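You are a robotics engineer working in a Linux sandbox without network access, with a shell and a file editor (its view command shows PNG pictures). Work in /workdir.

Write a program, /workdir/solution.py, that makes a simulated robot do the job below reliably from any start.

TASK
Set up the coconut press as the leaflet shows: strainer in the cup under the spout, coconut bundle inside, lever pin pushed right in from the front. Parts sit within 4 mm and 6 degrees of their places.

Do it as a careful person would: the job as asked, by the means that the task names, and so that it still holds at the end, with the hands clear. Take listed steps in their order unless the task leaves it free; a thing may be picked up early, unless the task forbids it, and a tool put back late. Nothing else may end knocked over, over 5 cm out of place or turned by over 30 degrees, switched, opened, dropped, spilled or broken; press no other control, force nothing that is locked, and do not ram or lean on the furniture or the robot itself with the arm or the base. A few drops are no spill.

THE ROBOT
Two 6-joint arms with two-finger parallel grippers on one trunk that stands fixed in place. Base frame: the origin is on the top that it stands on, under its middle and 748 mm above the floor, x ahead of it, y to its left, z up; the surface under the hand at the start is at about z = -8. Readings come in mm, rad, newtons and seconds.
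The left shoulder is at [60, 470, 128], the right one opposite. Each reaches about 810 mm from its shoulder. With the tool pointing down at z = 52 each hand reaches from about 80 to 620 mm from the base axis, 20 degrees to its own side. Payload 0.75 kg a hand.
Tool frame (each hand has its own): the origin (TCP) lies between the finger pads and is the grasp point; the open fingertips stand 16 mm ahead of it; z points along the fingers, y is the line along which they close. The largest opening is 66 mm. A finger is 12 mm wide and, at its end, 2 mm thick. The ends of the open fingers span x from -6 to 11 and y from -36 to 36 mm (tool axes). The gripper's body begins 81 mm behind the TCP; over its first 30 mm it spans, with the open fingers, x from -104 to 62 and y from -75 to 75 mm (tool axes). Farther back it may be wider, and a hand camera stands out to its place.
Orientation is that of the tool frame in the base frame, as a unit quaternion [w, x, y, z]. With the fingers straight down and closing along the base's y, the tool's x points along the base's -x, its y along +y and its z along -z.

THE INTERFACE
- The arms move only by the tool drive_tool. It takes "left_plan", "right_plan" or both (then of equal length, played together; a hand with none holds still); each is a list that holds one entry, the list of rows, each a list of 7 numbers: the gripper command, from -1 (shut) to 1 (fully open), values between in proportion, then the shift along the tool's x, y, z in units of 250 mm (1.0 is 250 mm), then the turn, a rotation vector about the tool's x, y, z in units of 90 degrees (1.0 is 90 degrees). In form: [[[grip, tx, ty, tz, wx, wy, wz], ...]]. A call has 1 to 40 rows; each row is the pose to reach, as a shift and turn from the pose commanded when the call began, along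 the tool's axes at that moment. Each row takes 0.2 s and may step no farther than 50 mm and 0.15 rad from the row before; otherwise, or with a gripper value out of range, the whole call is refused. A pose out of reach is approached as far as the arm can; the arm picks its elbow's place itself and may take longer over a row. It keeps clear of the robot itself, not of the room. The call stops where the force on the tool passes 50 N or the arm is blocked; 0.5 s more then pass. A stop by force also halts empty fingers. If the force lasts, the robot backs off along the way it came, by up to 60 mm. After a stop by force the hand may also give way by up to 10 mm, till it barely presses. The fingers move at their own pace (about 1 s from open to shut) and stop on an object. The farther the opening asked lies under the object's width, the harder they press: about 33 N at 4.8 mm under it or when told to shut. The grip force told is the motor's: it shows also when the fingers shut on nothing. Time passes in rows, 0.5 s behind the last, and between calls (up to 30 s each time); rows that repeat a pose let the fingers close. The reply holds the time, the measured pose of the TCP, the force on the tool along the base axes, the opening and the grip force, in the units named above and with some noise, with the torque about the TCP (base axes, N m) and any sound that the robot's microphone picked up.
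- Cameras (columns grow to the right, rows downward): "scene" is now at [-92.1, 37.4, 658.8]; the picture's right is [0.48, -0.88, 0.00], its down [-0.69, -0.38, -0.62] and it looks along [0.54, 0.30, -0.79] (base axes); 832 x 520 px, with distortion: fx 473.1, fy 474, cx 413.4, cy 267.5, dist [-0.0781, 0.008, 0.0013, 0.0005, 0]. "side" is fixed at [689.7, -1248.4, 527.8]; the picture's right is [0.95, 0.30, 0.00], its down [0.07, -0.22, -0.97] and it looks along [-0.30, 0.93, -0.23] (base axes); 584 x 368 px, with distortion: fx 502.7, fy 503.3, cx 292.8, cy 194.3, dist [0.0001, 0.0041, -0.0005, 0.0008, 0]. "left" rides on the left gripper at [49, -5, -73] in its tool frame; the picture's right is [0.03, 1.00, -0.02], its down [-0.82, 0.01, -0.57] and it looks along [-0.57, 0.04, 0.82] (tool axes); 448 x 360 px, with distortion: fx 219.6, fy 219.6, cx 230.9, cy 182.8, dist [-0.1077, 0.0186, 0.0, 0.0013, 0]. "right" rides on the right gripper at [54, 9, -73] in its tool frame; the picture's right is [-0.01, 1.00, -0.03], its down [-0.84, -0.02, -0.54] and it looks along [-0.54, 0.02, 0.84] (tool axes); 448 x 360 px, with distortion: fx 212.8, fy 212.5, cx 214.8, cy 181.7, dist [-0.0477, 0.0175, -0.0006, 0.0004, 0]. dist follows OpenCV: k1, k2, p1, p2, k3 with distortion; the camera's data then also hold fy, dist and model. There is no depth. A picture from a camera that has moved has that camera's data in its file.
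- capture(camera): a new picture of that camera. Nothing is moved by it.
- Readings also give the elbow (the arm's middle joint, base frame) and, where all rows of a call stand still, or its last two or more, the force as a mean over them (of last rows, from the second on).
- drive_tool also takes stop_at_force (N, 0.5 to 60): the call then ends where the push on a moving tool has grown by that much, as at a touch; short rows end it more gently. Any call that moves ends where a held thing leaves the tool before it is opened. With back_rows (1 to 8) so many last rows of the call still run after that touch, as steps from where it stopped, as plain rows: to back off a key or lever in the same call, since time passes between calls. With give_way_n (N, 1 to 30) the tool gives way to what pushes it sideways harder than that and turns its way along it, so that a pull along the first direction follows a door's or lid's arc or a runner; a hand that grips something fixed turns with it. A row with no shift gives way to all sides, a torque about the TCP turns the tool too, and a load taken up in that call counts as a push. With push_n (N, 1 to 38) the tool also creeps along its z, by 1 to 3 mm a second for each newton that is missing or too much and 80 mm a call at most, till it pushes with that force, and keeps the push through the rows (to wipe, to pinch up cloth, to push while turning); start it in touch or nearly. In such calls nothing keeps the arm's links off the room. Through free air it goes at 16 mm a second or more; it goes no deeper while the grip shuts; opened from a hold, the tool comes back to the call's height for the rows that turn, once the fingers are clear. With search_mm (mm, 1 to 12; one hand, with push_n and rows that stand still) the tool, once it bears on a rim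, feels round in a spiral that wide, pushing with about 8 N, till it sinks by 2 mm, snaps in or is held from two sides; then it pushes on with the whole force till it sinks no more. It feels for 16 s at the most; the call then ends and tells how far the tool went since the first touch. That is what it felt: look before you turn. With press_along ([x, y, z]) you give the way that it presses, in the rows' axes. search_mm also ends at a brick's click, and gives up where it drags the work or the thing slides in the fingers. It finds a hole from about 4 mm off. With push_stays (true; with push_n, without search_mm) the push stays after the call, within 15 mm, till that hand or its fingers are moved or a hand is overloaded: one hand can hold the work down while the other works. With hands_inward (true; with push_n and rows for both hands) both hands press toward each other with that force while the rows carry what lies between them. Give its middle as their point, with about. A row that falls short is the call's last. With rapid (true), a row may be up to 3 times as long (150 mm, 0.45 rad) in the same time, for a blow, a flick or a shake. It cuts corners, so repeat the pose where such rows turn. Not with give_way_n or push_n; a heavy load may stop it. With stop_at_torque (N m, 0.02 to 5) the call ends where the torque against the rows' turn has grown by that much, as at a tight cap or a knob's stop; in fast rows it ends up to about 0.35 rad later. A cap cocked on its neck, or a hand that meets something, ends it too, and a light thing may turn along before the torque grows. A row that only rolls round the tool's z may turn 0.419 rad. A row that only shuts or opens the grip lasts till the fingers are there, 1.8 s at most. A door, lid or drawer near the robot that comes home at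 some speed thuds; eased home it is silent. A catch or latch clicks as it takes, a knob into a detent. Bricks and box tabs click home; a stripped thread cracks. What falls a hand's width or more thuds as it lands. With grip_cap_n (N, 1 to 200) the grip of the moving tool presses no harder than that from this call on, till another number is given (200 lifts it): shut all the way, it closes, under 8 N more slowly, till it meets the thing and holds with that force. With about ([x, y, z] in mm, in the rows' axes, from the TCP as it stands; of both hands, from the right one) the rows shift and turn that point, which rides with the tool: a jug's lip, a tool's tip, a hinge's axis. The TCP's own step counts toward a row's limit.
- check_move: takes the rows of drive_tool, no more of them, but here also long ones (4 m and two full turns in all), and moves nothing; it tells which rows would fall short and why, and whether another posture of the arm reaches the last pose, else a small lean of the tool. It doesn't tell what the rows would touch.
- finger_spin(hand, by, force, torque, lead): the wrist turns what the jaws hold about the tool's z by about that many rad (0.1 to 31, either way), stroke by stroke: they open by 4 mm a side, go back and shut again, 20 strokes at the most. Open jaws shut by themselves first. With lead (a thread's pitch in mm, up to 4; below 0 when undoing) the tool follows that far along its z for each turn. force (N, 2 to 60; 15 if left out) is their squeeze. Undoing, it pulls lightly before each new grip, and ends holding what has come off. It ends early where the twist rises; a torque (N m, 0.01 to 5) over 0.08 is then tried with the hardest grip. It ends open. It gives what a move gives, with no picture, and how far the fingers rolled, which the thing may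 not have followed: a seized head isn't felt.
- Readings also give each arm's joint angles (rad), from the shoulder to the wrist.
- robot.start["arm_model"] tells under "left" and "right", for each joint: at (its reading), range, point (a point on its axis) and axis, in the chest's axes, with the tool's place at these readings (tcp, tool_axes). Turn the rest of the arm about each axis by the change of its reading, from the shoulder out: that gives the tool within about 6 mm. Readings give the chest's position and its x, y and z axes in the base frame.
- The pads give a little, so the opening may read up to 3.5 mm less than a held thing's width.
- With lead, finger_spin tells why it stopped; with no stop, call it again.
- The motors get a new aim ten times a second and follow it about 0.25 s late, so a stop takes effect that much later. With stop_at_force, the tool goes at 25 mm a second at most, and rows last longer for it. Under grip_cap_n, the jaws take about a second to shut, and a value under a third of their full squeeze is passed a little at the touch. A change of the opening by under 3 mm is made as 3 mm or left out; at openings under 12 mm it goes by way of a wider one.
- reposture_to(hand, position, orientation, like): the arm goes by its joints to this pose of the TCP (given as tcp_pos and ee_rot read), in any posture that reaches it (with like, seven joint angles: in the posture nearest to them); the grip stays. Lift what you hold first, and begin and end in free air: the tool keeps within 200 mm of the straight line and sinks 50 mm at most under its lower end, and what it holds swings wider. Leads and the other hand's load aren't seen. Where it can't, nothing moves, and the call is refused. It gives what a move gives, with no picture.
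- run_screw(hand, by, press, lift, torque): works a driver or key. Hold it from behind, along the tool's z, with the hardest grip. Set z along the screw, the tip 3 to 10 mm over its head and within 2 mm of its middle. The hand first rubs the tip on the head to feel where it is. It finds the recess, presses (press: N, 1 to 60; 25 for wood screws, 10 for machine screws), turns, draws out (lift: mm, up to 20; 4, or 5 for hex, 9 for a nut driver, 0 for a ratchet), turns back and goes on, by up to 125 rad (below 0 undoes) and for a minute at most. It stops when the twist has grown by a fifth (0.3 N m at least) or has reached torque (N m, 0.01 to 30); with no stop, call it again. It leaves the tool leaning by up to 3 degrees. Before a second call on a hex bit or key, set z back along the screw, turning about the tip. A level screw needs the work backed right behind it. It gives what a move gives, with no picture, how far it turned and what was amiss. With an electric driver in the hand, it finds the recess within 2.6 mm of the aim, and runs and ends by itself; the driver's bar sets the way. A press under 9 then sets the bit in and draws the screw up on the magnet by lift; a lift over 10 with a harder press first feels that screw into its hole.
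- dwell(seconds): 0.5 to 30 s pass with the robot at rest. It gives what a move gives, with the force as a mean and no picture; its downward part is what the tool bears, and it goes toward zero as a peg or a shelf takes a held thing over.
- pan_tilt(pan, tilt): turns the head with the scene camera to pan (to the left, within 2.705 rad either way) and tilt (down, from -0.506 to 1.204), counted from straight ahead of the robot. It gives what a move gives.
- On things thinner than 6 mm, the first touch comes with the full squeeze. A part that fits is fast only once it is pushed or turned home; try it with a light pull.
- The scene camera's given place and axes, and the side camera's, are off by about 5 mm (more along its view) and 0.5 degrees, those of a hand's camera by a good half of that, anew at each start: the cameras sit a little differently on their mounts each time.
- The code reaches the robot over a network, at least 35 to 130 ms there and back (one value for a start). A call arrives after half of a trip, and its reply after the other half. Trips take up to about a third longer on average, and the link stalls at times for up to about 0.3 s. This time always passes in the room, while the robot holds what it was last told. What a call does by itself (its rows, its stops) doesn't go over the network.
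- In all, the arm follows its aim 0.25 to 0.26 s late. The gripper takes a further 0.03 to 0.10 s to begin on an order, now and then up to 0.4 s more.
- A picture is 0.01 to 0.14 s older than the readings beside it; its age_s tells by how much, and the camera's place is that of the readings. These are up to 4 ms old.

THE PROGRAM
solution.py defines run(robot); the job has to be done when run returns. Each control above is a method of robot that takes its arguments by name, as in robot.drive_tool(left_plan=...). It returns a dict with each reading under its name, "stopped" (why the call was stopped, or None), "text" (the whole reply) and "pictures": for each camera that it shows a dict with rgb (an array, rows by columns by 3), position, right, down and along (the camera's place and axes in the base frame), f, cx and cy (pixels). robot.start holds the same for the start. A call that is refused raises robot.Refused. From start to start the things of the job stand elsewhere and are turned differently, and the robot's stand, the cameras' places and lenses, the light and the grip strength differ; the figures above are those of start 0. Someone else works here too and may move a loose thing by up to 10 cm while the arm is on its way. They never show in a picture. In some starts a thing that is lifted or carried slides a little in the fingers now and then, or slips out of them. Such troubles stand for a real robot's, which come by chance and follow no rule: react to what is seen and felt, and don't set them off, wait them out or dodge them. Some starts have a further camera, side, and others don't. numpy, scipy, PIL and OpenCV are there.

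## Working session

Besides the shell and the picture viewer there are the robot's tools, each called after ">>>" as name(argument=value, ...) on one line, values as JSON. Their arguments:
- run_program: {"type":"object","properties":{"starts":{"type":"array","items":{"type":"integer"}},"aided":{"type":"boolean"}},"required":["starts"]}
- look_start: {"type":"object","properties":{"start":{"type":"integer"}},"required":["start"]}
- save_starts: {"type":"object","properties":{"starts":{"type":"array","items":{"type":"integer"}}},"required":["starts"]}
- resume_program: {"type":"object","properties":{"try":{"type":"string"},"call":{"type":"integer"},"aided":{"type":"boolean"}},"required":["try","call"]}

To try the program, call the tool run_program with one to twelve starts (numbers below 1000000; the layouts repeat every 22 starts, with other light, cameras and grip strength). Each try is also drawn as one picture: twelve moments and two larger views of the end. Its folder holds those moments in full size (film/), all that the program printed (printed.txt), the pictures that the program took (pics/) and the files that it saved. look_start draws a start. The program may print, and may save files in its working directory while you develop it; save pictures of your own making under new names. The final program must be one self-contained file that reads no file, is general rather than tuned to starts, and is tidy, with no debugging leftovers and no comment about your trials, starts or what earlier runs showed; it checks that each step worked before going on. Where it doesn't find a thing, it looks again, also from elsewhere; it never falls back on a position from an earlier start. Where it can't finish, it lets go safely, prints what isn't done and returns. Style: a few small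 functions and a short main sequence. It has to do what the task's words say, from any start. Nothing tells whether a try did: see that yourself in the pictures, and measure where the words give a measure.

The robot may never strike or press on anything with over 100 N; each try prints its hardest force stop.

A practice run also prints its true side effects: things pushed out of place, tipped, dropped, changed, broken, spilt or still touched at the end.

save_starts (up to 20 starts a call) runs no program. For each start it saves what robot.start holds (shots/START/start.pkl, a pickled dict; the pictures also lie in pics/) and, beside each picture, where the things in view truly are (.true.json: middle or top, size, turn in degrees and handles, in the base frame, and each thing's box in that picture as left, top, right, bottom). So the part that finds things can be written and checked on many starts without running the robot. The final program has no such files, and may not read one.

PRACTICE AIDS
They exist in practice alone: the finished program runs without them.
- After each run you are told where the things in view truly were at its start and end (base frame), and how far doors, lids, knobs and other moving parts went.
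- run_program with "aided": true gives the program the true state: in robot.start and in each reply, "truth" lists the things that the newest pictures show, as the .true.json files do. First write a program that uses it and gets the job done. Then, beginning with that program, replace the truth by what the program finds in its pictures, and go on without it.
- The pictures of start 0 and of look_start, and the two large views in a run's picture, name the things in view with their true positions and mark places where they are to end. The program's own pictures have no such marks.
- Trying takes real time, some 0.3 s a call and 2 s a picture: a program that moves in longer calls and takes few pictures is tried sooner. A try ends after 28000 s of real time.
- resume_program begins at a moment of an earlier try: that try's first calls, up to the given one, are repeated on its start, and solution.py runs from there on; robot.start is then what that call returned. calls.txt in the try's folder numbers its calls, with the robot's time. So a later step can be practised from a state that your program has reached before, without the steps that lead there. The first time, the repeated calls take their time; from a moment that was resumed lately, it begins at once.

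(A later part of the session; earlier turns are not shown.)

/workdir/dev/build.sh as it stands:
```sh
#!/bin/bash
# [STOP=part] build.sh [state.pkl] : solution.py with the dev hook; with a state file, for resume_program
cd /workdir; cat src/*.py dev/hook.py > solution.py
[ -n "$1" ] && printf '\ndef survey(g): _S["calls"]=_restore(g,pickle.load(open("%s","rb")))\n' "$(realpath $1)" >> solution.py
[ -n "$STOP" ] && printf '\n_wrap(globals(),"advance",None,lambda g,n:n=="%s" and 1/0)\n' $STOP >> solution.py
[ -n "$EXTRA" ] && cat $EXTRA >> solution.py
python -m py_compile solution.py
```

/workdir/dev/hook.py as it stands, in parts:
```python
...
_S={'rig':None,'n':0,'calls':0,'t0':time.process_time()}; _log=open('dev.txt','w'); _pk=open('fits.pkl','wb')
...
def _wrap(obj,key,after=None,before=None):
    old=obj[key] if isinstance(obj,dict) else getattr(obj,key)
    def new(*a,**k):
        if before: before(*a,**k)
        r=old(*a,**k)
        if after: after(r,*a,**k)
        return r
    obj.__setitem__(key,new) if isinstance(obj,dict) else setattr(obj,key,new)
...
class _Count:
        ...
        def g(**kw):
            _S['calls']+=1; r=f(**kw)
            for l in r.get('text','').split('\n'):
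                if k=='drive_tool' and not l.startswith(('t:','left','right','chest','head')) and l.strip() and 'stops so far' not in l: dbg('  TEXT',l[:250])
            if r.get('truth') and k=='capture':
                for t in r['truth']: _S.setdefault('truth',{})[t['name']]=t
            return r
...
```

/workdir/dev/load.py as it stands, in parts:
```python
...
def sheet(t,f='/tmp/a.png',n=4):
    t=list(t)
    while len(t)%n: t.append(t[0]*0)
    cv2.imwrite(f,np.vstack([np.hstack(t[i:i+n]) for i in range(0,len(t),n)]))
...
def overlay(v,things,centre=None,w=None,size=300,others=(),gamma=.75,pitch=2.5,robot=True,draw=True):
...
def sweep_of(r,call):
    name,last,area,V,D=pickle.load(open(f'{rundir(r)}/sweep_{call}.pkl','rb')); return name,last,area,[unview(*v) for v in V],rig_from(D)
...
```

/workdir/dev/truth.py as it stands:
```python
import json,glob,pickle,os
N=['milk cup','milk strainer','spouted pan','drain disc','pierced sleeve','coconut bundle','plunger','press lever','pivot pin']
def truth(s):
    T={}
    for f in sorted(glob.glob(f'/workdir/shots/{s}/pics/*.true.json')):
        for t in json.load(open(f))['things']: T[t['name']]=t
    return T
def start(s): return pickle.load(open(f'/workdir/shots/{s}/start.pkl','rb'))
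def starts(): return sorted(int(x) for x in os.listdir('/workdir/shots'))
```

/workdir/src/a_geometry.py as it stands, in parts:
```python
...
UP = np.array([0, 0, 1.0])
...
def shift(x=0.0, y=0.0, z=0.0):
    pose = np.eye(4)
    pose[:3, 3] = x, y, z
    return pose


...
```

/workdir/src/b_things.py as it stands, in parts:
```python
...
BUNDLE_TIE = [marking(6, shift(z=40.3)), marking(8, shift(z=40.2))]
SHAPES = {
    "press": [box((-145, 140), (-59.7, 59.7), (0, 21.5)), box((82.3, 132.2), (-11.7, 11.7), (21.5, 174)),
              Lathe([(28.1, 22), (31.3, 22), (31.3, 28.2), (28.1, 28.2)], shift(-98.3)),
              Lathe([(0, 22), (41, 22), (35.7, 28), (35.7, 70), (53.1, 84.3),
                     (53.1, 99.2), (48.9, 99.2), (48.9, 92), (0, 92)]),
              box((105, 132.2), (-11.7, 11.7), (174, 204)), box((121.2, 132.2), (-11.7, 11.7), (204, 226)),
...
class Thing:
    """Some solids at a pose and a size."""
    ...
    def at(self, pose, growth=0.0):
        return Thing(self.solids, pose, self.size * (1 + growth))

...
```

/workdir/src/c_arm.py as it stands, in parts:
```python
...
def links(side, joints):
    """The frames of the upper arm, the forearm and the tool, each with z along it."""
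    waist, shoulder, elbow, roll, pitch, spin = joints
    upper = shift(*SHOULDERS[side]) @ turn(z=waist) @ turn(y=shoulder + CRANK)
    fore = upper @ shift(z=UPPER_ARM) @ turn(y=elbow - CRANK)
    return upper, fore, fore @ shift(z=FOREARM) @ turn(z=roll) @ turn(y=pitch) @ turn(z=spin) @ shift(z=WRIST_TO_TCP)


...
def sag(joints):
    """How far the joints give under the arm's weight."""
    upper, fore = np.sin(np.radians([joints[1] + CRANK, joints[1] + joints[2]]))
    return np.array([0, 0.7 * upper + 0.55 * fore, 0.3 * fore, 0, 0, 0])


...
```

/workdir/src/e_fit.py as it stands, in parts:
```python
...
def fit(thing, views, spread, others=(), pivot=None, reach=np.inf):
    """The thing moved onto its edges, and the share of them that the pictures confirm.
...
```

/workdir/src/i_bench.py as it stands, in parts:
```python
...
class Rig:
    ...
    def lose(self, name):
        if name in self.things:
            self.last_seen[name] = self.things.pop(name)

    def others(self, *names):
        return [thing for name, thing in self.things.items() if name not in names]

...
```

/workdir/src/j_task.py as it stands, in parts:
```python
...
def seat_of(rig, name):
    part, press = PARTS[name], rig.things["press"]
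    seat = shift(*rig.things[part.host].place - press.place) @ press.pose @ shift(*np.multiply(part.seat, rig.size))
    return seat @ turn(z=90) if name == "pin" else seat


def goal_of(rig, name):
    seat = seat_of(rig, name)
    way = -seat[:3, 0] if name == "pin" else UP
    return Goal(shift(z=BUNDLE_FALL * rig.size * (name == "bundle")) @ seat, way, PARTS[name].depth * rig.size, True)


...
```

```bash
cd /workdir; ls runs/036_start205 | head; sed -n 280,330p runs/036_start205/calls.txt | cut -c1-160; cat runs/036_start205/printed.txt | uniq -c; cat dev/lg.sh dev/sm.py dev/load.py dev/vf.py; dev/build.sh
```

```text
calls.txt
film
film.png
pics
printed.txt
solution.py
280 403.4 s capture
281 405.0 s drive_tool
282 406.0 s drive_tool
283 406.9 s drive_tool
284 407.9 s drive_tool
285 408.8 s drive_tool
286 412.5 s drive_tool
287 414.6 s drive_tool
288 414.7 s capture
289 424.6 s drive_tool
290 427.7 s drive_tool
291 429.7 s dwell
292 429.8 s capture
293 431.5 s drive_tool
294 432.7 s drive_tool
295 433.8 s drive_tool
296 434.8 s drive_tool
297 435.7 s drive_tool
298 436.9 s drive_tool
299 441.4 s drive_tool
300 442.3 s drive_tool
301 442.4 s capture
302 448.0 s drive_tool
303 449.6 s drive_tool
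304 450.5 s drive_tool
305 450.6 s capture
306 454.0 s drive_tool
307 454.9 s drive_tool
308 454.9 s capture
309 460.4 s drive_tool
310 461.7 s drive_tool
311 462.6 s drive_tool
312 462.7 s capture
313 463.9 s pan_tilt
314 463.9 s capture
315 488.9 s drive_tool
316 494.2 s drive_tool
317 494.9 s drive_tool
318 495.9 s drive_tool
319 495.9 s capture
320 497.0 s drive_tool
321 498.1 s drive_tool
322 498.1 s capture
323 499.2 s drive_tool
324 500.1 s drive_tool
325 501.1 s drive_tool
326 502.0 s drive_tool
327 503.0 s drive_tool
328 505.3 s drive_tool
329 507.3 s drive_tool
330 507.3 s capture
      1 Setback: the left arm was stopped: stopped in row 9 (left hand): the held thing left the tool; the commanded pose is now the measured one
      1 Setback: the bundle is not in the fingers
      1 Setback: the bundle is not where it should be
      1 Setback: the bundle is not to be seen
      1 Setback: the bundle is not where it should be
      1 Setback: the left arm was stopped: out of reach
      1 Setback: the bundle is not where it should be
      1 Setback: the bundle can't be brought in as it is held
      1 Setback: the sleeve is not where it should be
      1 Setback: the plunger is not in the fingers
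     19 Setback: the plunger is not to be seen
      1 Not done: these parts are not in their places: plunger, lever, pin
#!/bin/bash
# lg.sh RUNDIR from-regex to-regex : compact part of dev.txt
awk "/$2/{f=1} f{print} f&&/$3/{exit}" /workdir/runs/$1/dev.txt | sed -E 's/^\[([0-9]*) [^]]*\] */\1 /; s/ +/ /g; s/fit#/#/; s/-?0\.( |\])/0\1/g; s/\[ /[/; s/ \]/]/' | cut -c1-${W:-120}
# sm.py RUN [-v] : short summary of dev.txt of all starts of a run
import sys,glob,re
for d in sorted(glob.glob(f'/workdir/runs/{sys.argv[1]}*'),key=lambda d:int(d.split('start')[-1])):
    try: L=open(d+'/dev.txt').read().split('\n')
    except FileNotFoundError: continue
    o=[]
    for l in L:
        m=re.match(r'\[(\d+) (\d+)s\] *(.*)',l)
        if not m or 'stops so far' in l: continue
        c,t,x=m.groups(); w=x.split()
        if w[0]=='TAKE': o.append('%s/%s@%s'%(w[1][:4],w[2][0],c))
        elif w[0] in('SETBACK','CRASH','NOTE') or w[0]=='TEXT' and 'stopped in' not in x: o.append('<<%s %s>>'%(c,x.replace('SETBACK ','').replace('; the commanded pose is now the measured one','').replace('(the readings are from after the stop)','').replace('the ','')))
        elif w[0]=='find' and w[2]=='none': o.append('no-'+w[1])
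        elif w[0]=='size': o.append('s'+w[1])
        elif len(w)>1 and w[1]=='off':
            v=[float(k) for k in re.findall(r'-?\d+\.\d*',x)]
            if max(map(abs,v[:3]))>2.2 or max(map(abs,v[3:6]))>3: o.append('off'+str(v).replace(' ',''))
        elif w[0]=='END': o.append('END@%s %ss'%(c,t))
    print(d.split('/')[-1],*o)
import os; os.environ["OPENBLAS_NUM_THREADS"]="1"
import glob,pickle,sys,time,os
sys.path.insert(0,'/workdir/dev')
for _f in sorted(glob.glob('/workdir/src/*.py')): exec(compile(open(_f).read(),_f,'exec'))
np.set_printoptions(precision=2,suppress=True,linewidth=170)
def sheet(t,f='/tmp/a.png',n=4):
    t=list(t)
    while len(t)%n: t.append(t[0]*0)
    cv2.imwrite(f,np.vstack([np.hstack(t[i:i+n]) for i in range(0,len(t),n)]))
from truth import N,truth
PARTS9=['cup','strainer','pan','disc','sleeve','bundle','plunger','lever','pin']
def true_thing(k,t,size):
    c=np.array(t['centre'],float); th=Thing(SHAPES[k],turn(z=t['yaw']+(90 if k=='pin' else 0)),size); h=Thing(SHAPES[k],size=size).hull
    return th.at(shift(*(c-carry(th.pose,(h.min(0)+h.max(0))/2)))@th.pose)
def true_things(s):
    T=truth(s); size=max(T['press lever']['size'])/286
    return {k:true_thing(k,T[n],size) for k,n in zip(PARTS9,N) if n in T}
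def overlay(v,things,centre=None,w=None,size=300,others=(),gamma=.75,pitch=2.5,robot=True,draw=True):
    X=np.vstack([t.edges(v.eye,pitch)[0] for t in things]); uv,ok=v.project(X); allu=uv[ok]
    uv=uv[v.sees(X,others) if robot else ok]
    if len(allu)==0 and centre is None: return np.zeros((size,size,3),np.uint8)
    c=(allu.min(0)+allu.max(0))/2 if centre is None else v.project(np.array(centre,float))[0]; w=w or np.ptp(allu,axis=0).max()+20; k=size/w*(1 if v.camera in('scene','side') else 1)
    im=cv2.warpAffine(v.rgb[:,:,::-1],np.array([[k,0,size/2-k*c[0]],[0,k,size/2-k*c[1]]]),(size,size),flags=cv2.INTER_CUBIC)
    im=(255*(im/255.)**gamma).astype(np.uint8)
    if draw:
        for u in (uv-c)*k+size/2: cv2.circle(im,tuple((u*16).astype(int)),12,(255,0,255),-1,cv2.LINE_AA,4)
    return im
def rundir(r): return sorted(glob.glob(f'/workdir/runs/*{r}*' if '_' not in r else f'/workdir/runs/*{r}'))[-1]
def fits(r):
    f=open(rundir(r)+'/fits.pkl','rb'); out={}
    while True:
        try: n,before,after,sup,spread,pv,others,views=pickle.load(f)
        except EOFError: return out
        mk=lambda L:[Thing(SHAPES[k],p,s) for k,p,s in L]
        V=[]
        for cam,pic,pose,arms in views:
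            v=View(cam,pic,None); v.pose=pose; v.tools={s:fr[2] for s,fr,w in arms}; v.widths={s:w for s,fr,w in arms}
            for s,fr,w in arms: v.robot_solids+=fingers(fr[2],w)+([] if s==cam else arm_solids(fr))
            V.append(v)
        one=lambda L:mk(L)[0] if len(L)==1 else Thing(mk(L))
        out[n]=dict(names=[k for k,_,_ in before],before=one(before),after=one(after),sup=sup,spread=spread,pivot=pv,others=mk(others),views=V)
_h=open('/workdir/dev/hook.py').read(); exec(_h[_h.index('def _restore'):_h.index('class _Count')])
def rig_from(D):
    class R: start=pickle.load(open('/workdir/shots/0/start.pkl','rb'))
    g=Rig(R); _restore(g,D); return g
def rig_of(r,call=None):
    d=rundir(r); fs=sorted(glob.glob(d+'/state_*.pkl'),key=lambda f:int(f.split('_')[-1][:-4])); return rig_from(pickle.load(open(fs[-1] if call is None else fs[0] if call==0 else f'{d}/state_{call}.pkl','rb')))
def unview(cam,pic,pose,arms):
    v=View(cam,pic,None); v.pose=pose
    for s,fr,w in arms: v.robot_solids+=fingers(fr[2],w)+([] if s==cam else arm_solids(fr))
    return v
def sweep_of(r,call):
    name,last,area,V,D=pickle.load(open(f'{rundir(r)}/sweep_{call}.pkl','rb')); return name,last,area,[unview(*v) for v in V],rig_from(D)
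def set_joints(h,j):
    t=np.radians((j-h.offsets)*JOINT_SIGNS[h.side]); h.rig.reading[h.side+'_joint angles']=np.insert(t,2,0)
def why(g,h,tool,width,skip=()):
    j=h.joints_at(tool); return j.round(),{k:round(float(clearance(h,j,width,[t]).min()),1) for k,t in [*g.things.items(),*enumerate(FIXTURES)] if k not in skip and clearance(h,j,width,[t]).min()<8}
STARTS=(0,1,2,3,4,27,6,7,8,9,10,11,12)
def survey_of(s):
    L=pickle.load(open(glob.glob(f'/workdir/runs/00[67]_start{s}/log.pkl')[0],'rb')); cal=Calibration(); V=[]
    cal.values,cal.points=pickle.load(open('/workdir/dev/g3.pkl','rb'))[s]
    for cam,p,j,w,tag in L['views']:
        if tag: continue
        v=View(cam,p,j.get(cam)); V.append(v); v.pose=cal.correct(v)
        for k in j:
            fr=shift(*cal.errors(k)[2])@links(k,j[k]+cal.errors(k)[1]); v.robot_solids+=fingers(fr[2],w[k])+([] if k==cam else arm_solids(fr))
    return cal,V
# vf.py RUN n1 n2 ... : show fits (append r for raw, b for before, f for full picture)
from load import *
F=fits(sys.argv[1]); T=[]; size=int(os.environ.get('S',380))
for a in sys.argv[2:]:
    f=F[int(a.rstrip('rbf'))]
    for v in f['views']:
        im=overlay(v,[f['before' if 'b' in a else 'after']],others=f['others'],size=size,draw='r' not in a,**(dict(centre=carry(v.pose,[0,0,100]),w=v.rgb.shape[1]) if 'f' in a else {}))
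        cv2.putText(im,'%s %s %.2f'%(a,f['names'][-1],f['sup']),(3,14),0,.5,(0,255,255),1); T.append(im)
sheet(T,n=min(len(T),int(os.environ.get('N',3))))
```

>>> run_program(starts=[205], aided=true)

```text
start 205: the program ran to its end; ended at 802 s after 586 calls; force stops 0; side effects: none; picture: runs/037_start205/film.png
truly, at the start (base frame, mm): milk cup middle [252.0, 308.0, 14.0], turned -103.0 degrees; milk strainer middle [170.0, 367.0, 2.0], turned -140.0 degrees; spouted pan middle [376.0, 394.0, 1.0], turned -96.0 degrees; drain disc middle [382.0, 275.0, -4.0], turned -44.0 degrees; pierced sleeve middle [515.0, 457.0, 27.0], turned -30.0 degrees; coconut bundle middle [172.0, -86.0, 10.0], turned -98.0 degrees; plunger middle [346.0, -113.0, 17.0], turned 101.0 degrees; press lever middle [275.0, 115.0, 4.0], turned -93.0 degrees; pivot pin middle [455.0, -145.0, 0.0], turned -72.0 degrees; powder drawer middle [253.0, -409.0, 14.0], turned -112.0 degrees; copper hopper middle [432.0, -425.0, 20.0], turned -55.0 degrees; clamp plate middle [416.0, -566.0, 7.0], turned -96.0 degrees; plate rest middle [416.0, -566.0, -3.0], turned -96.0 degrees; wing nut middle [283.0, -304.0, 1.0], turned -136.0 degrees; wing nut middle [359.0, -281.0, 1.0], turned -89.0 degrees; picture leaflet middle [570.0, -614.0, 120.0], turned -96.0 degrees
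truly, at the end (base frame, mm): milk cup middle [376.0, 187.0, 35.0], turned 162.0 degrees; milk strainer middle [376.0, 187.0, 58.0], turned -176.0 degrees; spouted pan middle [366.0, 114.0, 89.0], turned -96.0 degrees; drain disc middle [364.0, 95.0, 88.0], turned -16.0 degrees; pierced sleeve middle [364.0, 94.0, 119.0], turned -93.0 degrees; coconut bundle middle [365.0, 94.0, 113.0], turned -12.0 degrees; plunger middle [364.0, 94.0, 159.0], turned -174.0 degrees; press lever middle [368.0, 115.0, 199.0], turned -97.0 degrees; pivot pin middle [347.0, 0.0, 199.0], turned -96.0 degrees; woven tray middle [288.0, 719.0, 3.0], turned -99.0 degrees; powder drawer middle [253.0, -409.0, 14.0], turned -112.0 degrees; clamp plate middle [416.0, -566.0, 7.0], turned -96.0 degrees; copper hopper middle [432.0, -425.0, 20.0], turned -55.0 degrees; plate rest middle [416.0, -566.0, -3.0], turned -96.0 degrees; wing nut middle [283.0, -304.0, 1.0], turned -136.0 degrees; drip plate middle [478.0, 655.0, -2.0], turned -81.0 degrees
```

```bash
cd /workdir; python dev/sm.py 037; ls runs/037_start205; cat runs/036_start205/pics/292_left.json; ls runs/036_start205/pics | grep png | sed -n 1,200p | tr '\n' ' '; cat src/c_arm.py | head -70
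```

```text
037_start205 s0.955 cup/l@35 stra/l@72 stra/l@117 pan/l@159 disc/l@193 slee/l@228 bund/l@263 plun/r@348 plun/l@391 leve/l@432 leve/l@470 pin/r@526 END@584 122s <<586 NOTE OK worst 1.9 strainer>>
calls.txt
dev.txt
film
film.png
fits.pkl
pics
printed.txt
solution.py
state_117.pkl
state_159.pkl
state_193.pkl
state_228.pkl
state_263.pkl
state_348.pkl
state_35.pkl
state_391.pkl
state_432.pkl
state_470.pkl
state_526.pkl
state_584.pkl
state_72.pkl
sweep_35.pkl
000_left.png 000_right.png 000_scene.png 000_side.png 002_left.png 005_left.png 007_left.png 011_left.png 013_left.png 016_left.png 018_left.png 021_left.png 025_right.png 027_right.png 030_right.png 032_right.png 035_right.png 037_right.png 041_scene.png 043_scene.png 048_left.png 052_left.png 061_left.png 065_left.png 067_left.png 076_left.png 084_left.png 088_left.png 091_left.png 1000_left.png 1002_left.png 1005_right.png 1007_right.png 1009_right.png 100_left.png 1011_right.png 1013_right.png 1015_right.png 1018_scene.png 1020_scene.png 1024_left.png 1028_left.png 1031_left.png 1035_left.png 1037_scene.png 1041_left.png 1043_left.png 1045_left.png 1048_left.png 104_left.png 1050_left.png 1052_left.png 1054_left.png 1056_left.png 1059_right.png 1061_right.png 1063_right.png 1065_right.png 1067_right.png 1069_right.png 106_left.png 1072_scene.png 1074_scene.png 1078_left.png 1082_left.png 1085_left.png 1089_left.png 1091_scene.png 1095_left.png 1097_left.png 1099_left.png 1102_left.png 1104_left.png 1106_left.png 1108_left.png 1110_left.png 1113_right.png 1115_right.png 1117_right.png 1119_right.png 1121_right.png 1123_right.png 1126_scene.png 1128_scene.png 1132_left.png 1136_left.png 1139_left.png 1143_left.png 1145_scene.png 1149_left.png 1151_left.png 1153_left.png 1156_left.png 1158_left.png 1160_left.png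 1162_left.png 1164_left.png 1167_right.png 1169_right.png 116_left.png 1171_right.png 1173_right.png 1175_right.png 1177_right.png 1180_scene.png 1182_scene.png 1186_left.png 1190_left.png 1193_left.png 1197_left.png 1199_scene.png 1203_left.png 1205_left.png 1207_left.png 1210_left.png 1212_left.png 1214_left.png 1216_left.png 1218_left.png 1221_right.png 1223_right.png 1225_right.png 1227_right.png 1229_right.png 1231_right.png 1234_scene.png 1236_scene.png 123_left.png 1240_left.png 1244_left.png 1247_left.png 1251_left.png 1253_scene.png 1257_left.png 1259_left.png 1261_left.png 1264_left.png 1266_left.png 1268_left.png 1270_left.png 1272_left.png 1275_right.png 1277_right.png 1279_right.png 127_left.png 1281_right.png 1283_right.png 1285_right.png 1288_scene.png 1290_scene.png 1294_left.png 1298_left.png 1301_left.png 1305_left.png 1307_scene.png 1311_left.png 1313_left.png 1315_left.png 1318_left.png 131_left.png 1320_left.png 1322_left.png 1324_left.png 1326_left.png 1329_right.png 1331_right.png 1333_right.png 1335_right.png 1337_right.png 1339_right.png 1342_scene.png 1344_scene.png 1348_left.png 1352_left.png 1355_left.png 1359_left.png 1361_scene.png 1365_left.png 1367_left.png 1369_left.png 1372_left.png 1374_left.png 1376_left.png 1378_left.png 1380_left.png 1383_right.png 1385_right.png 1387_right.png 1389_right.png 1391_right.png 1393_right.png 1396_scene.png 1398_scene.png 139_left.png 1402_left.png 1406_left.png 1409_left.png 1413_left.png 1415_scene.png 1419_left.png 

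# ---------------------------------------------------------------- the arms' kinematics

SHOULDERS = {"left": np.array([60.0, 470, 128]), "right": np.array([60.0, -470, 128])}
UPPER_ARM, FOREARM, WRIST_TO_TCP, CRANK = 305.94, 300.0, 200.0, 11.31
JOINT_RANGE = np.array([[-170, -98, 36, -100, 18, -164], [170, 66, 172, 100, 121, 164]])
JOINT_SIGNS = {"left": np.array([-1, 1, 1, -1, 1, -1]), "right": np.ones(6)}


def pointing(yaw, pitch=0.0, roll=0.0):
    """Fingers down, the camera facing along `yaw`; with `pitch` the fingertips lean that way too."""
    return turn(z=yaw) @ turn(x=roll) @ turn(y=180 - pitch)


def links(side, joints):
    """The frames of the upper arm, the forearm and the tool, each with z along it."""
    waist, shoulder, elbow, roll, pitch, spin = joints
    upper = shift(*SHOULDERS[side]) @ turn(z=waist) @ turn(y=shoulder + CRANK)
    fore = upper @ shift(z=UPPER_ARM) @ turn(y=elbow - CRANK)
    return upper, fore, fore @ shift(z=FOREARM) @ turn(z=roll) @ turn(y=pitch) @ turn(z=spin) @ shift(z=WRIST_TO_TCP)


def joints_for(side, tool):
    """The joint angles for a tool pose; the arm is stretched straight if that is too far."""
    wrist = tool[:3, 3] - WRIST_TO_TCP * tool[:3, 2] - SHOULDERS[side]
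    bend = np.arccos(np.clip((wrist @ wrist - UPPER_ARM ** 2 - FOREARM ** 2) / (2 * UPPER_ARM * FOREARM), -1, 1))
    lean = heading([wrist[2], norm(wrist[:2])]) - heading([UPPER_ARM + FOREARM * np.cos(bend), FOREARM * np.sin(bend)])
    waist, bend = heading(wrist), np.degrees(bend)
    m = (turn(z=waist) @ turn(y=lean + bend)).T @ tool
    return np.array([waist, lean - CRANK, bend + CRANK, heading(m[:, 2]), tilt_of(m), heading([-m[2, 0], m[2, 1]])])


def sag(joints):
    """How far the joints give under the arm's weight."""
    upper, fore = np.sin(np.radians([joints[1] + CRANK, joints[1] + joints[2]]))
    return np.array([0, 0.7 * upper + 0.55 * fore, 0.3 * fore, 0, 0, 0])


def play(joints):
    """How far the joints trail their aim for friction."""
    return np.array([0.12, 0.1 + 0.6 * abs(sag(joints)[1]), 0.38, 0.15, 0.15, 0.12])


def finger(sections):
    return Block([(x, y, z) for z, xs, ys in sections for x in xs for y in ys])


FINGERTIP = finger([(16, (-1.5, 8.4), (0, 1)), (-14, (-11.8, 14.1), (2.8, 15.7))])
FINGER = finger([(16.5, (-3, 10), (-0.5, 2.5)), (-47, (-31, 32), (5, 28)), (-62, (-31, 32), (6, 30))])
PAD = np.array([3.5, 0, 11])
PALM = [box((-33, 33), (-75, 75), (-103, -64)), box((-27, 27), (-24, 24), (-140, -103)),
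        box((-104, -52), (-23, 23), (-150, -96)), box((-60, -27), (-12, 12), (-145, -110)),
        box((33, 68), (-18, 18), (-95, -66))]
ARM = [(0, 40, 0, UPPER_ARM), (1, 25, 0, 150), (1, 48, 150, FOREARM + 10), (2, 42, -WRIST_TO_TCP, -150)]


def fingers(tool, width, shape=FINGER):
    return [Block(carry(tool, (shape.hull + [0, width / 2, 0]) * [1, sign, 1])) for sign in (1, -1)]


def arm_solids(frames):
    return [Thing(PALM, frames[2])] + [rod(*measures, frames[k]) for k, *measures in ARM]cat: runs/036_start205/pics/292_left.json: No such file or directory
```

```bash
cd /workdir; for d in runs/*; do n=$(grep -c "held thing left" $d/printed.txt 2>/dev/null); m=$(grep -c "not in the fingers" $d/printed.txt 2>/dev/null); if ! grep -q "_dropping" $d/solution.py 2>/dev/null; then [ "$n$m" != "00" ] && echo "$d $n $m: $(grep 'not in the fingers' $d/printed.txt | awk '{print $3}' | tr '\n' ' ')"; fi; done; ls runs | wc -l
```

```text
runs/002_start8  : 
runs/020_start3 0 2: lever lever 
runs/023_start117 1 1: pan 
runs/026_start128 2 2: pan bundle 
runs/031_start138 1 1: lever 
runs/032_start157 1 1: plunger 
runs/032_start159 1 1: lever 
runs/033_start176 1 1: pan 
runs/033_start183 1 1: lever 
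runs/035_start200 2 2: lever lever 
runs/036_start205 1 2: bundle plunger 
112grep: runs/002_start8/printed.txt: No such file or directory
```

```bash
cd /workdir
cat > dev/x205.py <<'E'

_survey0=survey
def survey(g):
    _survey0(g)
    for k,h in g.hands.items():
        h.aim=links(k,h.told_joints-sag(h.told_joints))[2]; h.bias=np.zeros(6); h.grip=1.0
    g.last_seen['bundle']=g.things.pop('bundle').at(shift(z=44)@goal_of(g,'bundle').pose); _S['calls']=297
def _stuck(g,n):
    _S['tries']=_S.get('tries',[])+[n]
    if len(_S['tries'])>LIM: 1/0
_wrap(globals(),'advance',None,_stuck)
LIM=2
E
EXTRA=dev/x205.py dev/build.sh runs/037_start205/state_263.pkl
```

```text
(no output)
```

>>> resume_program(try="036_start205", call=297, aided=true)

```text
start 205: the program ran to its end; ended at 510 s after 41 calls; force stops 0; side effects: none; picture: runs/038_start205/film.png
truly, at the start (base frame, mm): milk cup middle [252.0, 308.0, 14.0], turned -103.0 degrees; milk strainer middle [170.0, 367.0, 2.0], turned -140.0 degrees; spouted pan middle [376.0, 394.0, 1.0], turned -96.0 degrees; drain disc middle [382.0, 275.0, -4.0], turned -44.0 degrees; pierced sleeve middle [515.0, 457.0, 27.0], turned -30.0 degrees; coconut bundle middle [172.0, -86.0, 10.0], turned -98.0 degrees; plunger middle [346.0, -113.0, 17.0], turned 101.0 degrees; press lever middle [275.0, 115.0, 4.0], turned -93.0 degrees; pivot pin middle [455.0, -145.0, 0.0], turned -72.0 degrees; powder drawer middle [253.0, -409.0, 14.0], turned -112.0 degrees; copper hopper middle [432.0, -425.0, 20.0], turned -55.0 degrees; clamp plate middle [416.0, -566.0, 7.0], turned -96.0 degrees; plate rest middle [416.0, -566.0, -3.0], turned -96.0 degrees; wing nut middle [283.0, -304.0, 1.0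], turned -136.0 degrees; wing nut middle [359.0, -281.0, 1.0], turned -89.0 degrees; picture leaflet middle [570.0, -614.0, 120.0], turned -96.0 degrees
truly, at the end (base frame, mm): milk cup middle [375.0, 187.0, 35.0], turned 160.0 degrees; milk strainer middle [376.0, 187.0, 58.0], turned -176.0 degrees; spouted pan middle [367.0, 113.0, 89.0], turned -96.0 degrees; drain disc middle [365.0, 92.0, 88.0], turned -19.0 degrees; pierced sleeve middle [366.0, 91.0, 119.0], turned -107.0 degrees; coconut bundle middle [369.0, 90.0, 113.0], turned 6.0 degrees; plunger middle [346.0, -113.0, 17.0], turned 101.0 degrees; press lever middle [275.0, 115.0, 4.0], turned -93.0 degrees; pivot pin middle [455.0, -145.0, 0.0], turned -72.0 degrees; picture leaflet middle [614.0, 139.0, 120.0], turned -98.0 degrees; powder drawer middle [253.0, -409.0, 14.0], turned -112.0 degrees; copper hopper middle [432.0, -425.0, 20.0], turned -55.0 degrees; clamp plate middle [416.0, -566.0, 7.0], turned -96.0 degrees; plate rest middle [416.0, -566.0, -3.0], turned -96.0 degrees; wing nut middle [283.0, -304.0, 1.0], turned -136.0 degrees; spacer middle [164.0, -285.0, 6.0], turned -115.0 degrees
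Setback: the fingers don't get round the bundle
```

```bash
cd /workdir; cut -c1-170 runs/038_start205/dev.txt; ls runs/038_start205; cd dev; cat > t16.py <<'E'
from load import *
name,last,area,V,g=sweep_of(sys.argv[1],sys.argv[2])
seat=seat_of(g,name); print(seat[:3,3])
T=[]
for v in V:
    T.append(overlay(v,[Thing(SHAPES[name],seat,g.size)],centre=seat[:3,3]+40*UP,w=200 if v.camera!='scene' else 120,draw=False,size=300))
sheet(T,n=5)
for shape in (SHAPES[name],BUNDLE_TIE):
    t,s=fit(Thing(shape,seat,g.size),V,(3,3,1.5),g.others(name)); print(t.place,s)
E
python t16.py 038_start205 $(ls ../runs/038_start205 | grep sweep | head -1 | tr -dc 0-9)
```

```text
[313 4s]   fit#1 whole 0.51 [ 0.8  0.  -0.1 -0.   0.  -0.1]
[313 4s] find bundle none
[313 16s] find bundle [363.9  93.  165.5] yaw 1 tilt 166 sup 0.43 like 0.26
[313 16s] truth {'centre': [369.0, 91.0, 113.0], 'yaw': 4.0, 'tilt': 0}
[313 22s] TAKE bundle left effort 34.0 [200. 100.] tilt 46 [-33.  20.  90. -48.  73. -78.]
[316 22s]   fit#2 bundle 0.36 [ 5.8 -1.4  0.  -0.   0.   0. ]
[316 22s]   TB [369.0, 91.0, 113.0] tilt 0 sleeve [367.0, 93.0, 119.0] mine [371.9  98.6 148. ] [367.7  99.1 121.3]
[322 22s]   settle 4 [ 0.   0.2 -0.8]
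[323 22s]   fit#3 bundle 0.35 [-1.8  2.  -0.   0.  -0.   0. ]
[323 22s]   TB [369.0, 91.0, 113.0] tilt 0 sleeve [367.0, 93.0, 119.0] mine [370.2  96.6 147.4] [367.7  99.1 121.3]
[328 22s]   creep 24.0 38,28,22 42,36,30 38,27,33 37,29,36 42,30,38 F [-0.  9. 17.]
[334 22s]   creep 0.6 -3,-4,-25 3,-9,-8 -4,-4,-9 -2,-4,-7 -2,-2,-6 F [ 0.  1. -0.]
[336 22s] SETBACK the fingers don't get round the bundle
[336 22s] CRASH Traceback (most recent call last): | try: _run(_Count(robot)) | persist(lambda: advance(rig, missing(rig)[0]), lambda: not missing(rig), 45) | step() | pe
[336 22s] END
[338 22s] TRUE cup(-0.2,0.2,0.3) stra(-0.3,1.2,0.3) pan(0.2,-0.2,-0.3 y-0) disc(1.2,-0.1,-0.3) slee(2.1,1.0,0.5) bund(2.7,4.1,-0.3) plun(207.0,1.7,-141.5) leve(8.6,-92.0,
[338 22s] NOTE BAD bundle plunger lever pin worst 268.0 pin
calls.txt
dev.txt
film
film.png
fits.pkl
pics
printed.txt
solution.py
state_297.pkl
state_313.pkl
state_336.pkl
sweep_313.pkl
[367.73  99.07  96.94]
[371.03  97.12  97.25] 0.551591
[370.62  97.34  96.89] 0.68898517
```

View /tmp/a.png

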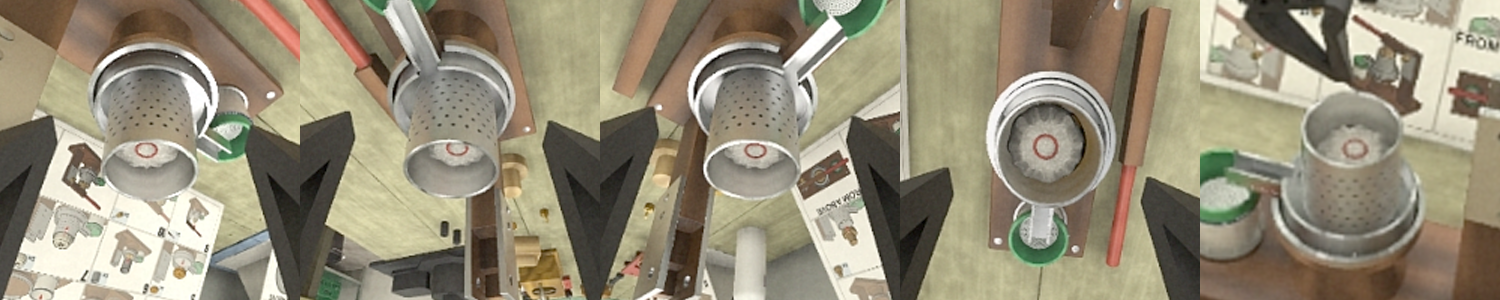

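```bash
cd /workdir
for f in runs/*/sweep_*.pkl; do d=$(dirname $f); c=$(basename $f .pkl | tr -dc 0-9); [ $c -gt 50 ] && echo "$(basename $d) $c $(grep "^\[$c " $d/dev.txt | grep -E 'find|truth' | sed -E 's/^\[[^]]*\] //; s/ +/ /g; s/find //; s/truth//; s/.centre.://; s/yaw [-0-9]* //' | tr '\n' '|' | cut -c1-200)"; done > /tmp/sw.txt; wc -l /tmp/sw.txt; awk '{print $1}' /tmp/sw.txt | uniq -c | awk '{printf "%s:%s ", $2,$1}'; cat dev/t9.py | head -30
```

```text
99 /tmp/sw.txt
018_start1:1 018_start2:3 018_start3:2 018_start6:3 018_start7:3 020_start3:3 021_start3:6 023_start117:2 026_start126:2 026_start128:2 026_start140:1 027_start129:6 027_start130:4 027_start131:5 027_start132:4 027_start133:5 027_start134:7 027_start135:5 028_start130:1 029_start133:1 030_start131:1 031_start138:1 031_start139:3 031_start143:1 032_start145:1 032_start157:2 032_start159:2 032_start164:1 033_start176:2 033_start177:10 033_start183:2 033_start185:1 034_start190:1 034_start192:1 034_start193:1 034_start194:1 034_start197:1 038_start205:1 # t9.py RUN part : refit one member of each 'whole' fit
from load import *
F=fits(sys.argv[1]); name=sys.argv[2]
for n,f in F.items():
    if len(f['names'])>1 and name in f['names'] and len(f['spread'])==6:
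        W=f['after']; L=dict(zip(f['names'],W.solids)); t=L.pop(name)
        r,s=track(t,f['views'],(1,1,0.3,0,0,2*(name not in ROUND)),[*L.values(),*f['others']])
        print(n,f['names'][-1],'%.2f'%s,step_between(L['press'].pose,r.pose)[[0,1,5]].round(1))
```

```bash
cd /workdir; grep -v "^01[0-9]_\|^02[01]_" /tmp/sw.txt | sed -E "s/_start/_/; s/'yaw': [-0-9.]*,//; s/'tilt'://; s/ sup//g; s/ like//g; s/\.[0-9]?( |\]|,)/\1/g; s/[a-z]* none\|/-|/g" | cut -c1-150
```

```text
023_117 215 pan [385 385 -5] tilt 0 0.50 0.27| { [388, 400, 1],   0}|
023_117 56 cup [283 358 -5] tilt 0 0.58 0.29| { [284, 354, 14],   0}|
026_126 444 plunger [600 485 -6] tilt 0 0.52 0.28| { [601, 484, 17],   0}|
026_126 97 strainer [299 400 -7] tilt 0 0.51 0.30| { [300, 400, 2],   0}|
026_128 151 pan [434 431 -7] tilt 0 0.54 0.24| { [417, 419, 5],   0}|
026_128 307 bundle [156 73 -7] tilt 0 0.55 0.27| { [157, 74, 13],   0}|
026_140 207 sleeve [ 36 -124 -4] tilt 0 0.48 0.19|sleeve [ 35 -125 -4] tilt 1 0.49 0.25| { [39, -122, 30],   0}|
027_129 158 strainer [220 219 -3] tilt 0 0.67 0.25| { [218, 221, 7],   0}|
027_129 234 pan [294 325 -2] tilt 0 0.53 0.24| { [310, 336, 7],   0}|
027_129 275 pan [456 234 -3] tilt 0 0.50 0.22|-| { [437, 244, 7],   0}|
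027_129 352 disc [424 170 -3] tilt 0 0.62 0.14| { [419, 298, 45],   0}|
027_129 641 pin [406 -67 5] tilt 0 0.56 0.26| { [424, -70, 5],   90}|
027_129 78 cup [330 293 -3] tilt 0 0.47 0.24|cup [586 321 92] tilt 69 0.44 0.28| { [329, 295, 19],   0}|
027_130 109 -|cup [627 571 15 ] tilt 73 0.41 0.29| { [321, 343, 22],   85}|
027_130 127 -|cup [614 457 264] tilt 104 0.36 0.29| { [321, 343, 22],   85}|
027_130 141 -|-|
027_130 72 -|-|
027_131 100 strainer [171 308 -1] tilt 0 0.52 0.21|strainer [171 307 -1] tilt 1 0.53 0.24| { [168, 307, 11],   0}|
027_131 178 pan [423 308 -3] tilt 0 0.56 0.23| { [413, 329, 10],   0}|
027_131 306 -|-|
027_131 342 -|-|
027_131 377 -|sleeve [ -35 -345 28] tilt 61 0.51 0.21| { [203, -49, 30],   90}|
027_132 154 strainer [245 439 -4 ] tilt 0 0.66 0.19| { [248, 437, 4],   0}|
027_132 365 bundle [242 48 -4] tilt 0 0.64 0.27| { [241, 46, 11],   0}|
027_132 561 lever [ 89 158 7] tilt 0 0.68 0.20|-| { [142, 124, 5],   0}|
027_132 77 cup [203 391 -3] tilt 0 0.59 0.27| { [206, 389, 15],   0}|
027_133 133 -|-|
027_133 168 -|-|
027_133 203 -|-|
027_133 77 -|cup [146 538 174] tilt 55 0.39 0.29| { [175, 272, 21],   85}|
027_133 96 -|-|
027_134 161 disc [525 550 -6] tilt 0 0.66 0.28| { [523, 553, 1],   0}|
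027_134 200 disc [402 538 -6] tilt 0 0.77 0.21| { [400, 540, 1],   0}|
027_134 281 -|-|
027_134 317 -|-|
027_134 352 -|sleeve [-57 552 169] tilt 80 0.36 0.28| { [437, 221, 27],   90}|
027_134 371 -|-|
027_134 408 -|sleeve [-57 553 169] tilt 80 0.36 0.28| { [437, 221, 27],   90}|
027_135 162 pan [383 413 -1] tilt 0 0.51 0.25| { [384, 436, 10],   0}|
027_135 238 disc [363 508 -0] tilt 0 0.67 0.22| { [363, 509, 5],   0}|
027_135 293 sleeve [446 430 -2] tilt 0 0.48 0.20|sleeve [617 309 305] tilt 101 0.36 0.14| { [445, 432, 38],   0}|
027_135 491 lever [175 156 11] tilt 0 0.35 0.23|lever [184 130 11] tilt 90 0.65 0.27| { [208, 64, 10],   90}|
027_135 591 pin [264 -60 7] tilt 0 0.45 0.16|pin [264 -60 7] tilt 3 0.45 0.18| { [287, -46, 9],   90}|
028_130 72 -|cup [306 363 17 ] tilt 83 0.50 0.26| { [321, 343, 22],   85}|
029_133 78 -|cup [178 296 18] tilt 82 0.51 0.27| { [175, 272, 21],   85}|
030_131 306 -|sleeve [236 -62 30] tilt 90 0.49 0.19| { [203, -49, 30],   90}|
031_138 431 lever [193 226 9] tilt 0 0.46 0.21|lever [193 226 8] tilt 90 0.66 0.17| { [193, 163, 10],   90}|
031_139 214 disc [327 298 -6] tilt 0 0.73 0.22| { [330, 294, -4],   0}|
031_139 439 -|pan [364 98 82] tilt 1 0.47 0.29| { [367, 113, 89],   0}|
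031_139 720 lever [215 109 7] tilt 0 0.72 0.17|lever [215 109 7 ] tilt 0 0.72 0.15| { [216, 42, 4],   0}|
031_143 303 plunger [515 500 -8] tilt 0 0.53 0.22| { [516, 497, 18],   0}|
032_145 54 cup [162 349 -8] tilt 0 0.49 0.27| { [164, 348, 17],   0}|
032_157 260 bundle [250 -27 -4] tilt 0 0.51 0.28| { [251, -26, 20],   0}|
032_157 372 plunger [56 62 -4] tilt 0 0.56 0.15|plunger [56 62 -4] tilt 1 0.56 0.27| { [57, 63, 28],   0}|
032_159 424 lever [151 259 14] tilt 0 0.56 0.24|lever [151 259 14] tilt 0 0.56 0.23| { [190, 205, 13],   0}|
032_159 53 cup [266 429 1] tilt 0 0.43 0.29|cup [266 429 1] tilt 0 0.44 0.17| { [265, 430, 23],   0}|
032_164 362 plunger [432 444 -8] tilt 0 0.52 0.20|plunger [431 444 -8] tilt 0 0.53 0.22| { [434, 444, 21],   0}|
033_176 168 pan [349 463 -5] tilt 0 0.54 0.25| { [344, 476, 3],   0}|
033_176 94 strainer [243 439 -5] tilt 0 0.54 0.30| { [248, 434, 4],   0}|
033_177 393 -|-|
033_177 430 -|-|
033_177 447 -|-|
033_177 484 -|-|
033_177 501 -|-|
033_177 538 -|-|
033_177 555 -|-|
033_177 592 -|-|
033_177 609 sleeve [424 260 -9] tilt 0 0.43 0.29|-| { [235, 632, 244],   0}|
033_177 98 strainer [179 319 -7] tilt 0 0.49 0.27| { [179, 317, 6],   0}|
033_183 217 disc [420 325 -5 ] tilt 0 0.61 0.21| { [419, 318, -4],   0}|
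033_183 478 lever [288 185 6] tilt 0 0.51 0.22|lever [289 185 9] tilt 1 0.51 0.22| { [284, 116, 4],   0}|
033_185 139 pan [319 519 -1] tilt 0 0.53 0.25| { [342, 527, 8],   0}|
034_190 166 pan [391 351 -6] tilt 0 0.49 0.29| { [394, 366, 4],   0}|
034_192 208 sleeve [383 -87 -8] tilt 0 0.50 0.22|sleeve [383 -87 -8] tilt 0 0.51 0.25| { [383, -85, 26],   0}|
034_193 348 -|sleeve [319 164 89] tilt 1 0.49 0.25| { [321, 163, 128],   0}|
034_194 171 disc [459 332 -7] tilt 0 0.60 0.26| { [462, 333, 0],   0}|
034_197 99 strainer [194 370 -1] tilt 0 0.55 0.26| { [191, 371, 11],   0}|
038_205 313 -|bundle [363 93 165] tilt 166 0.43 0.26| { [369, 91, 113],   0}|
```

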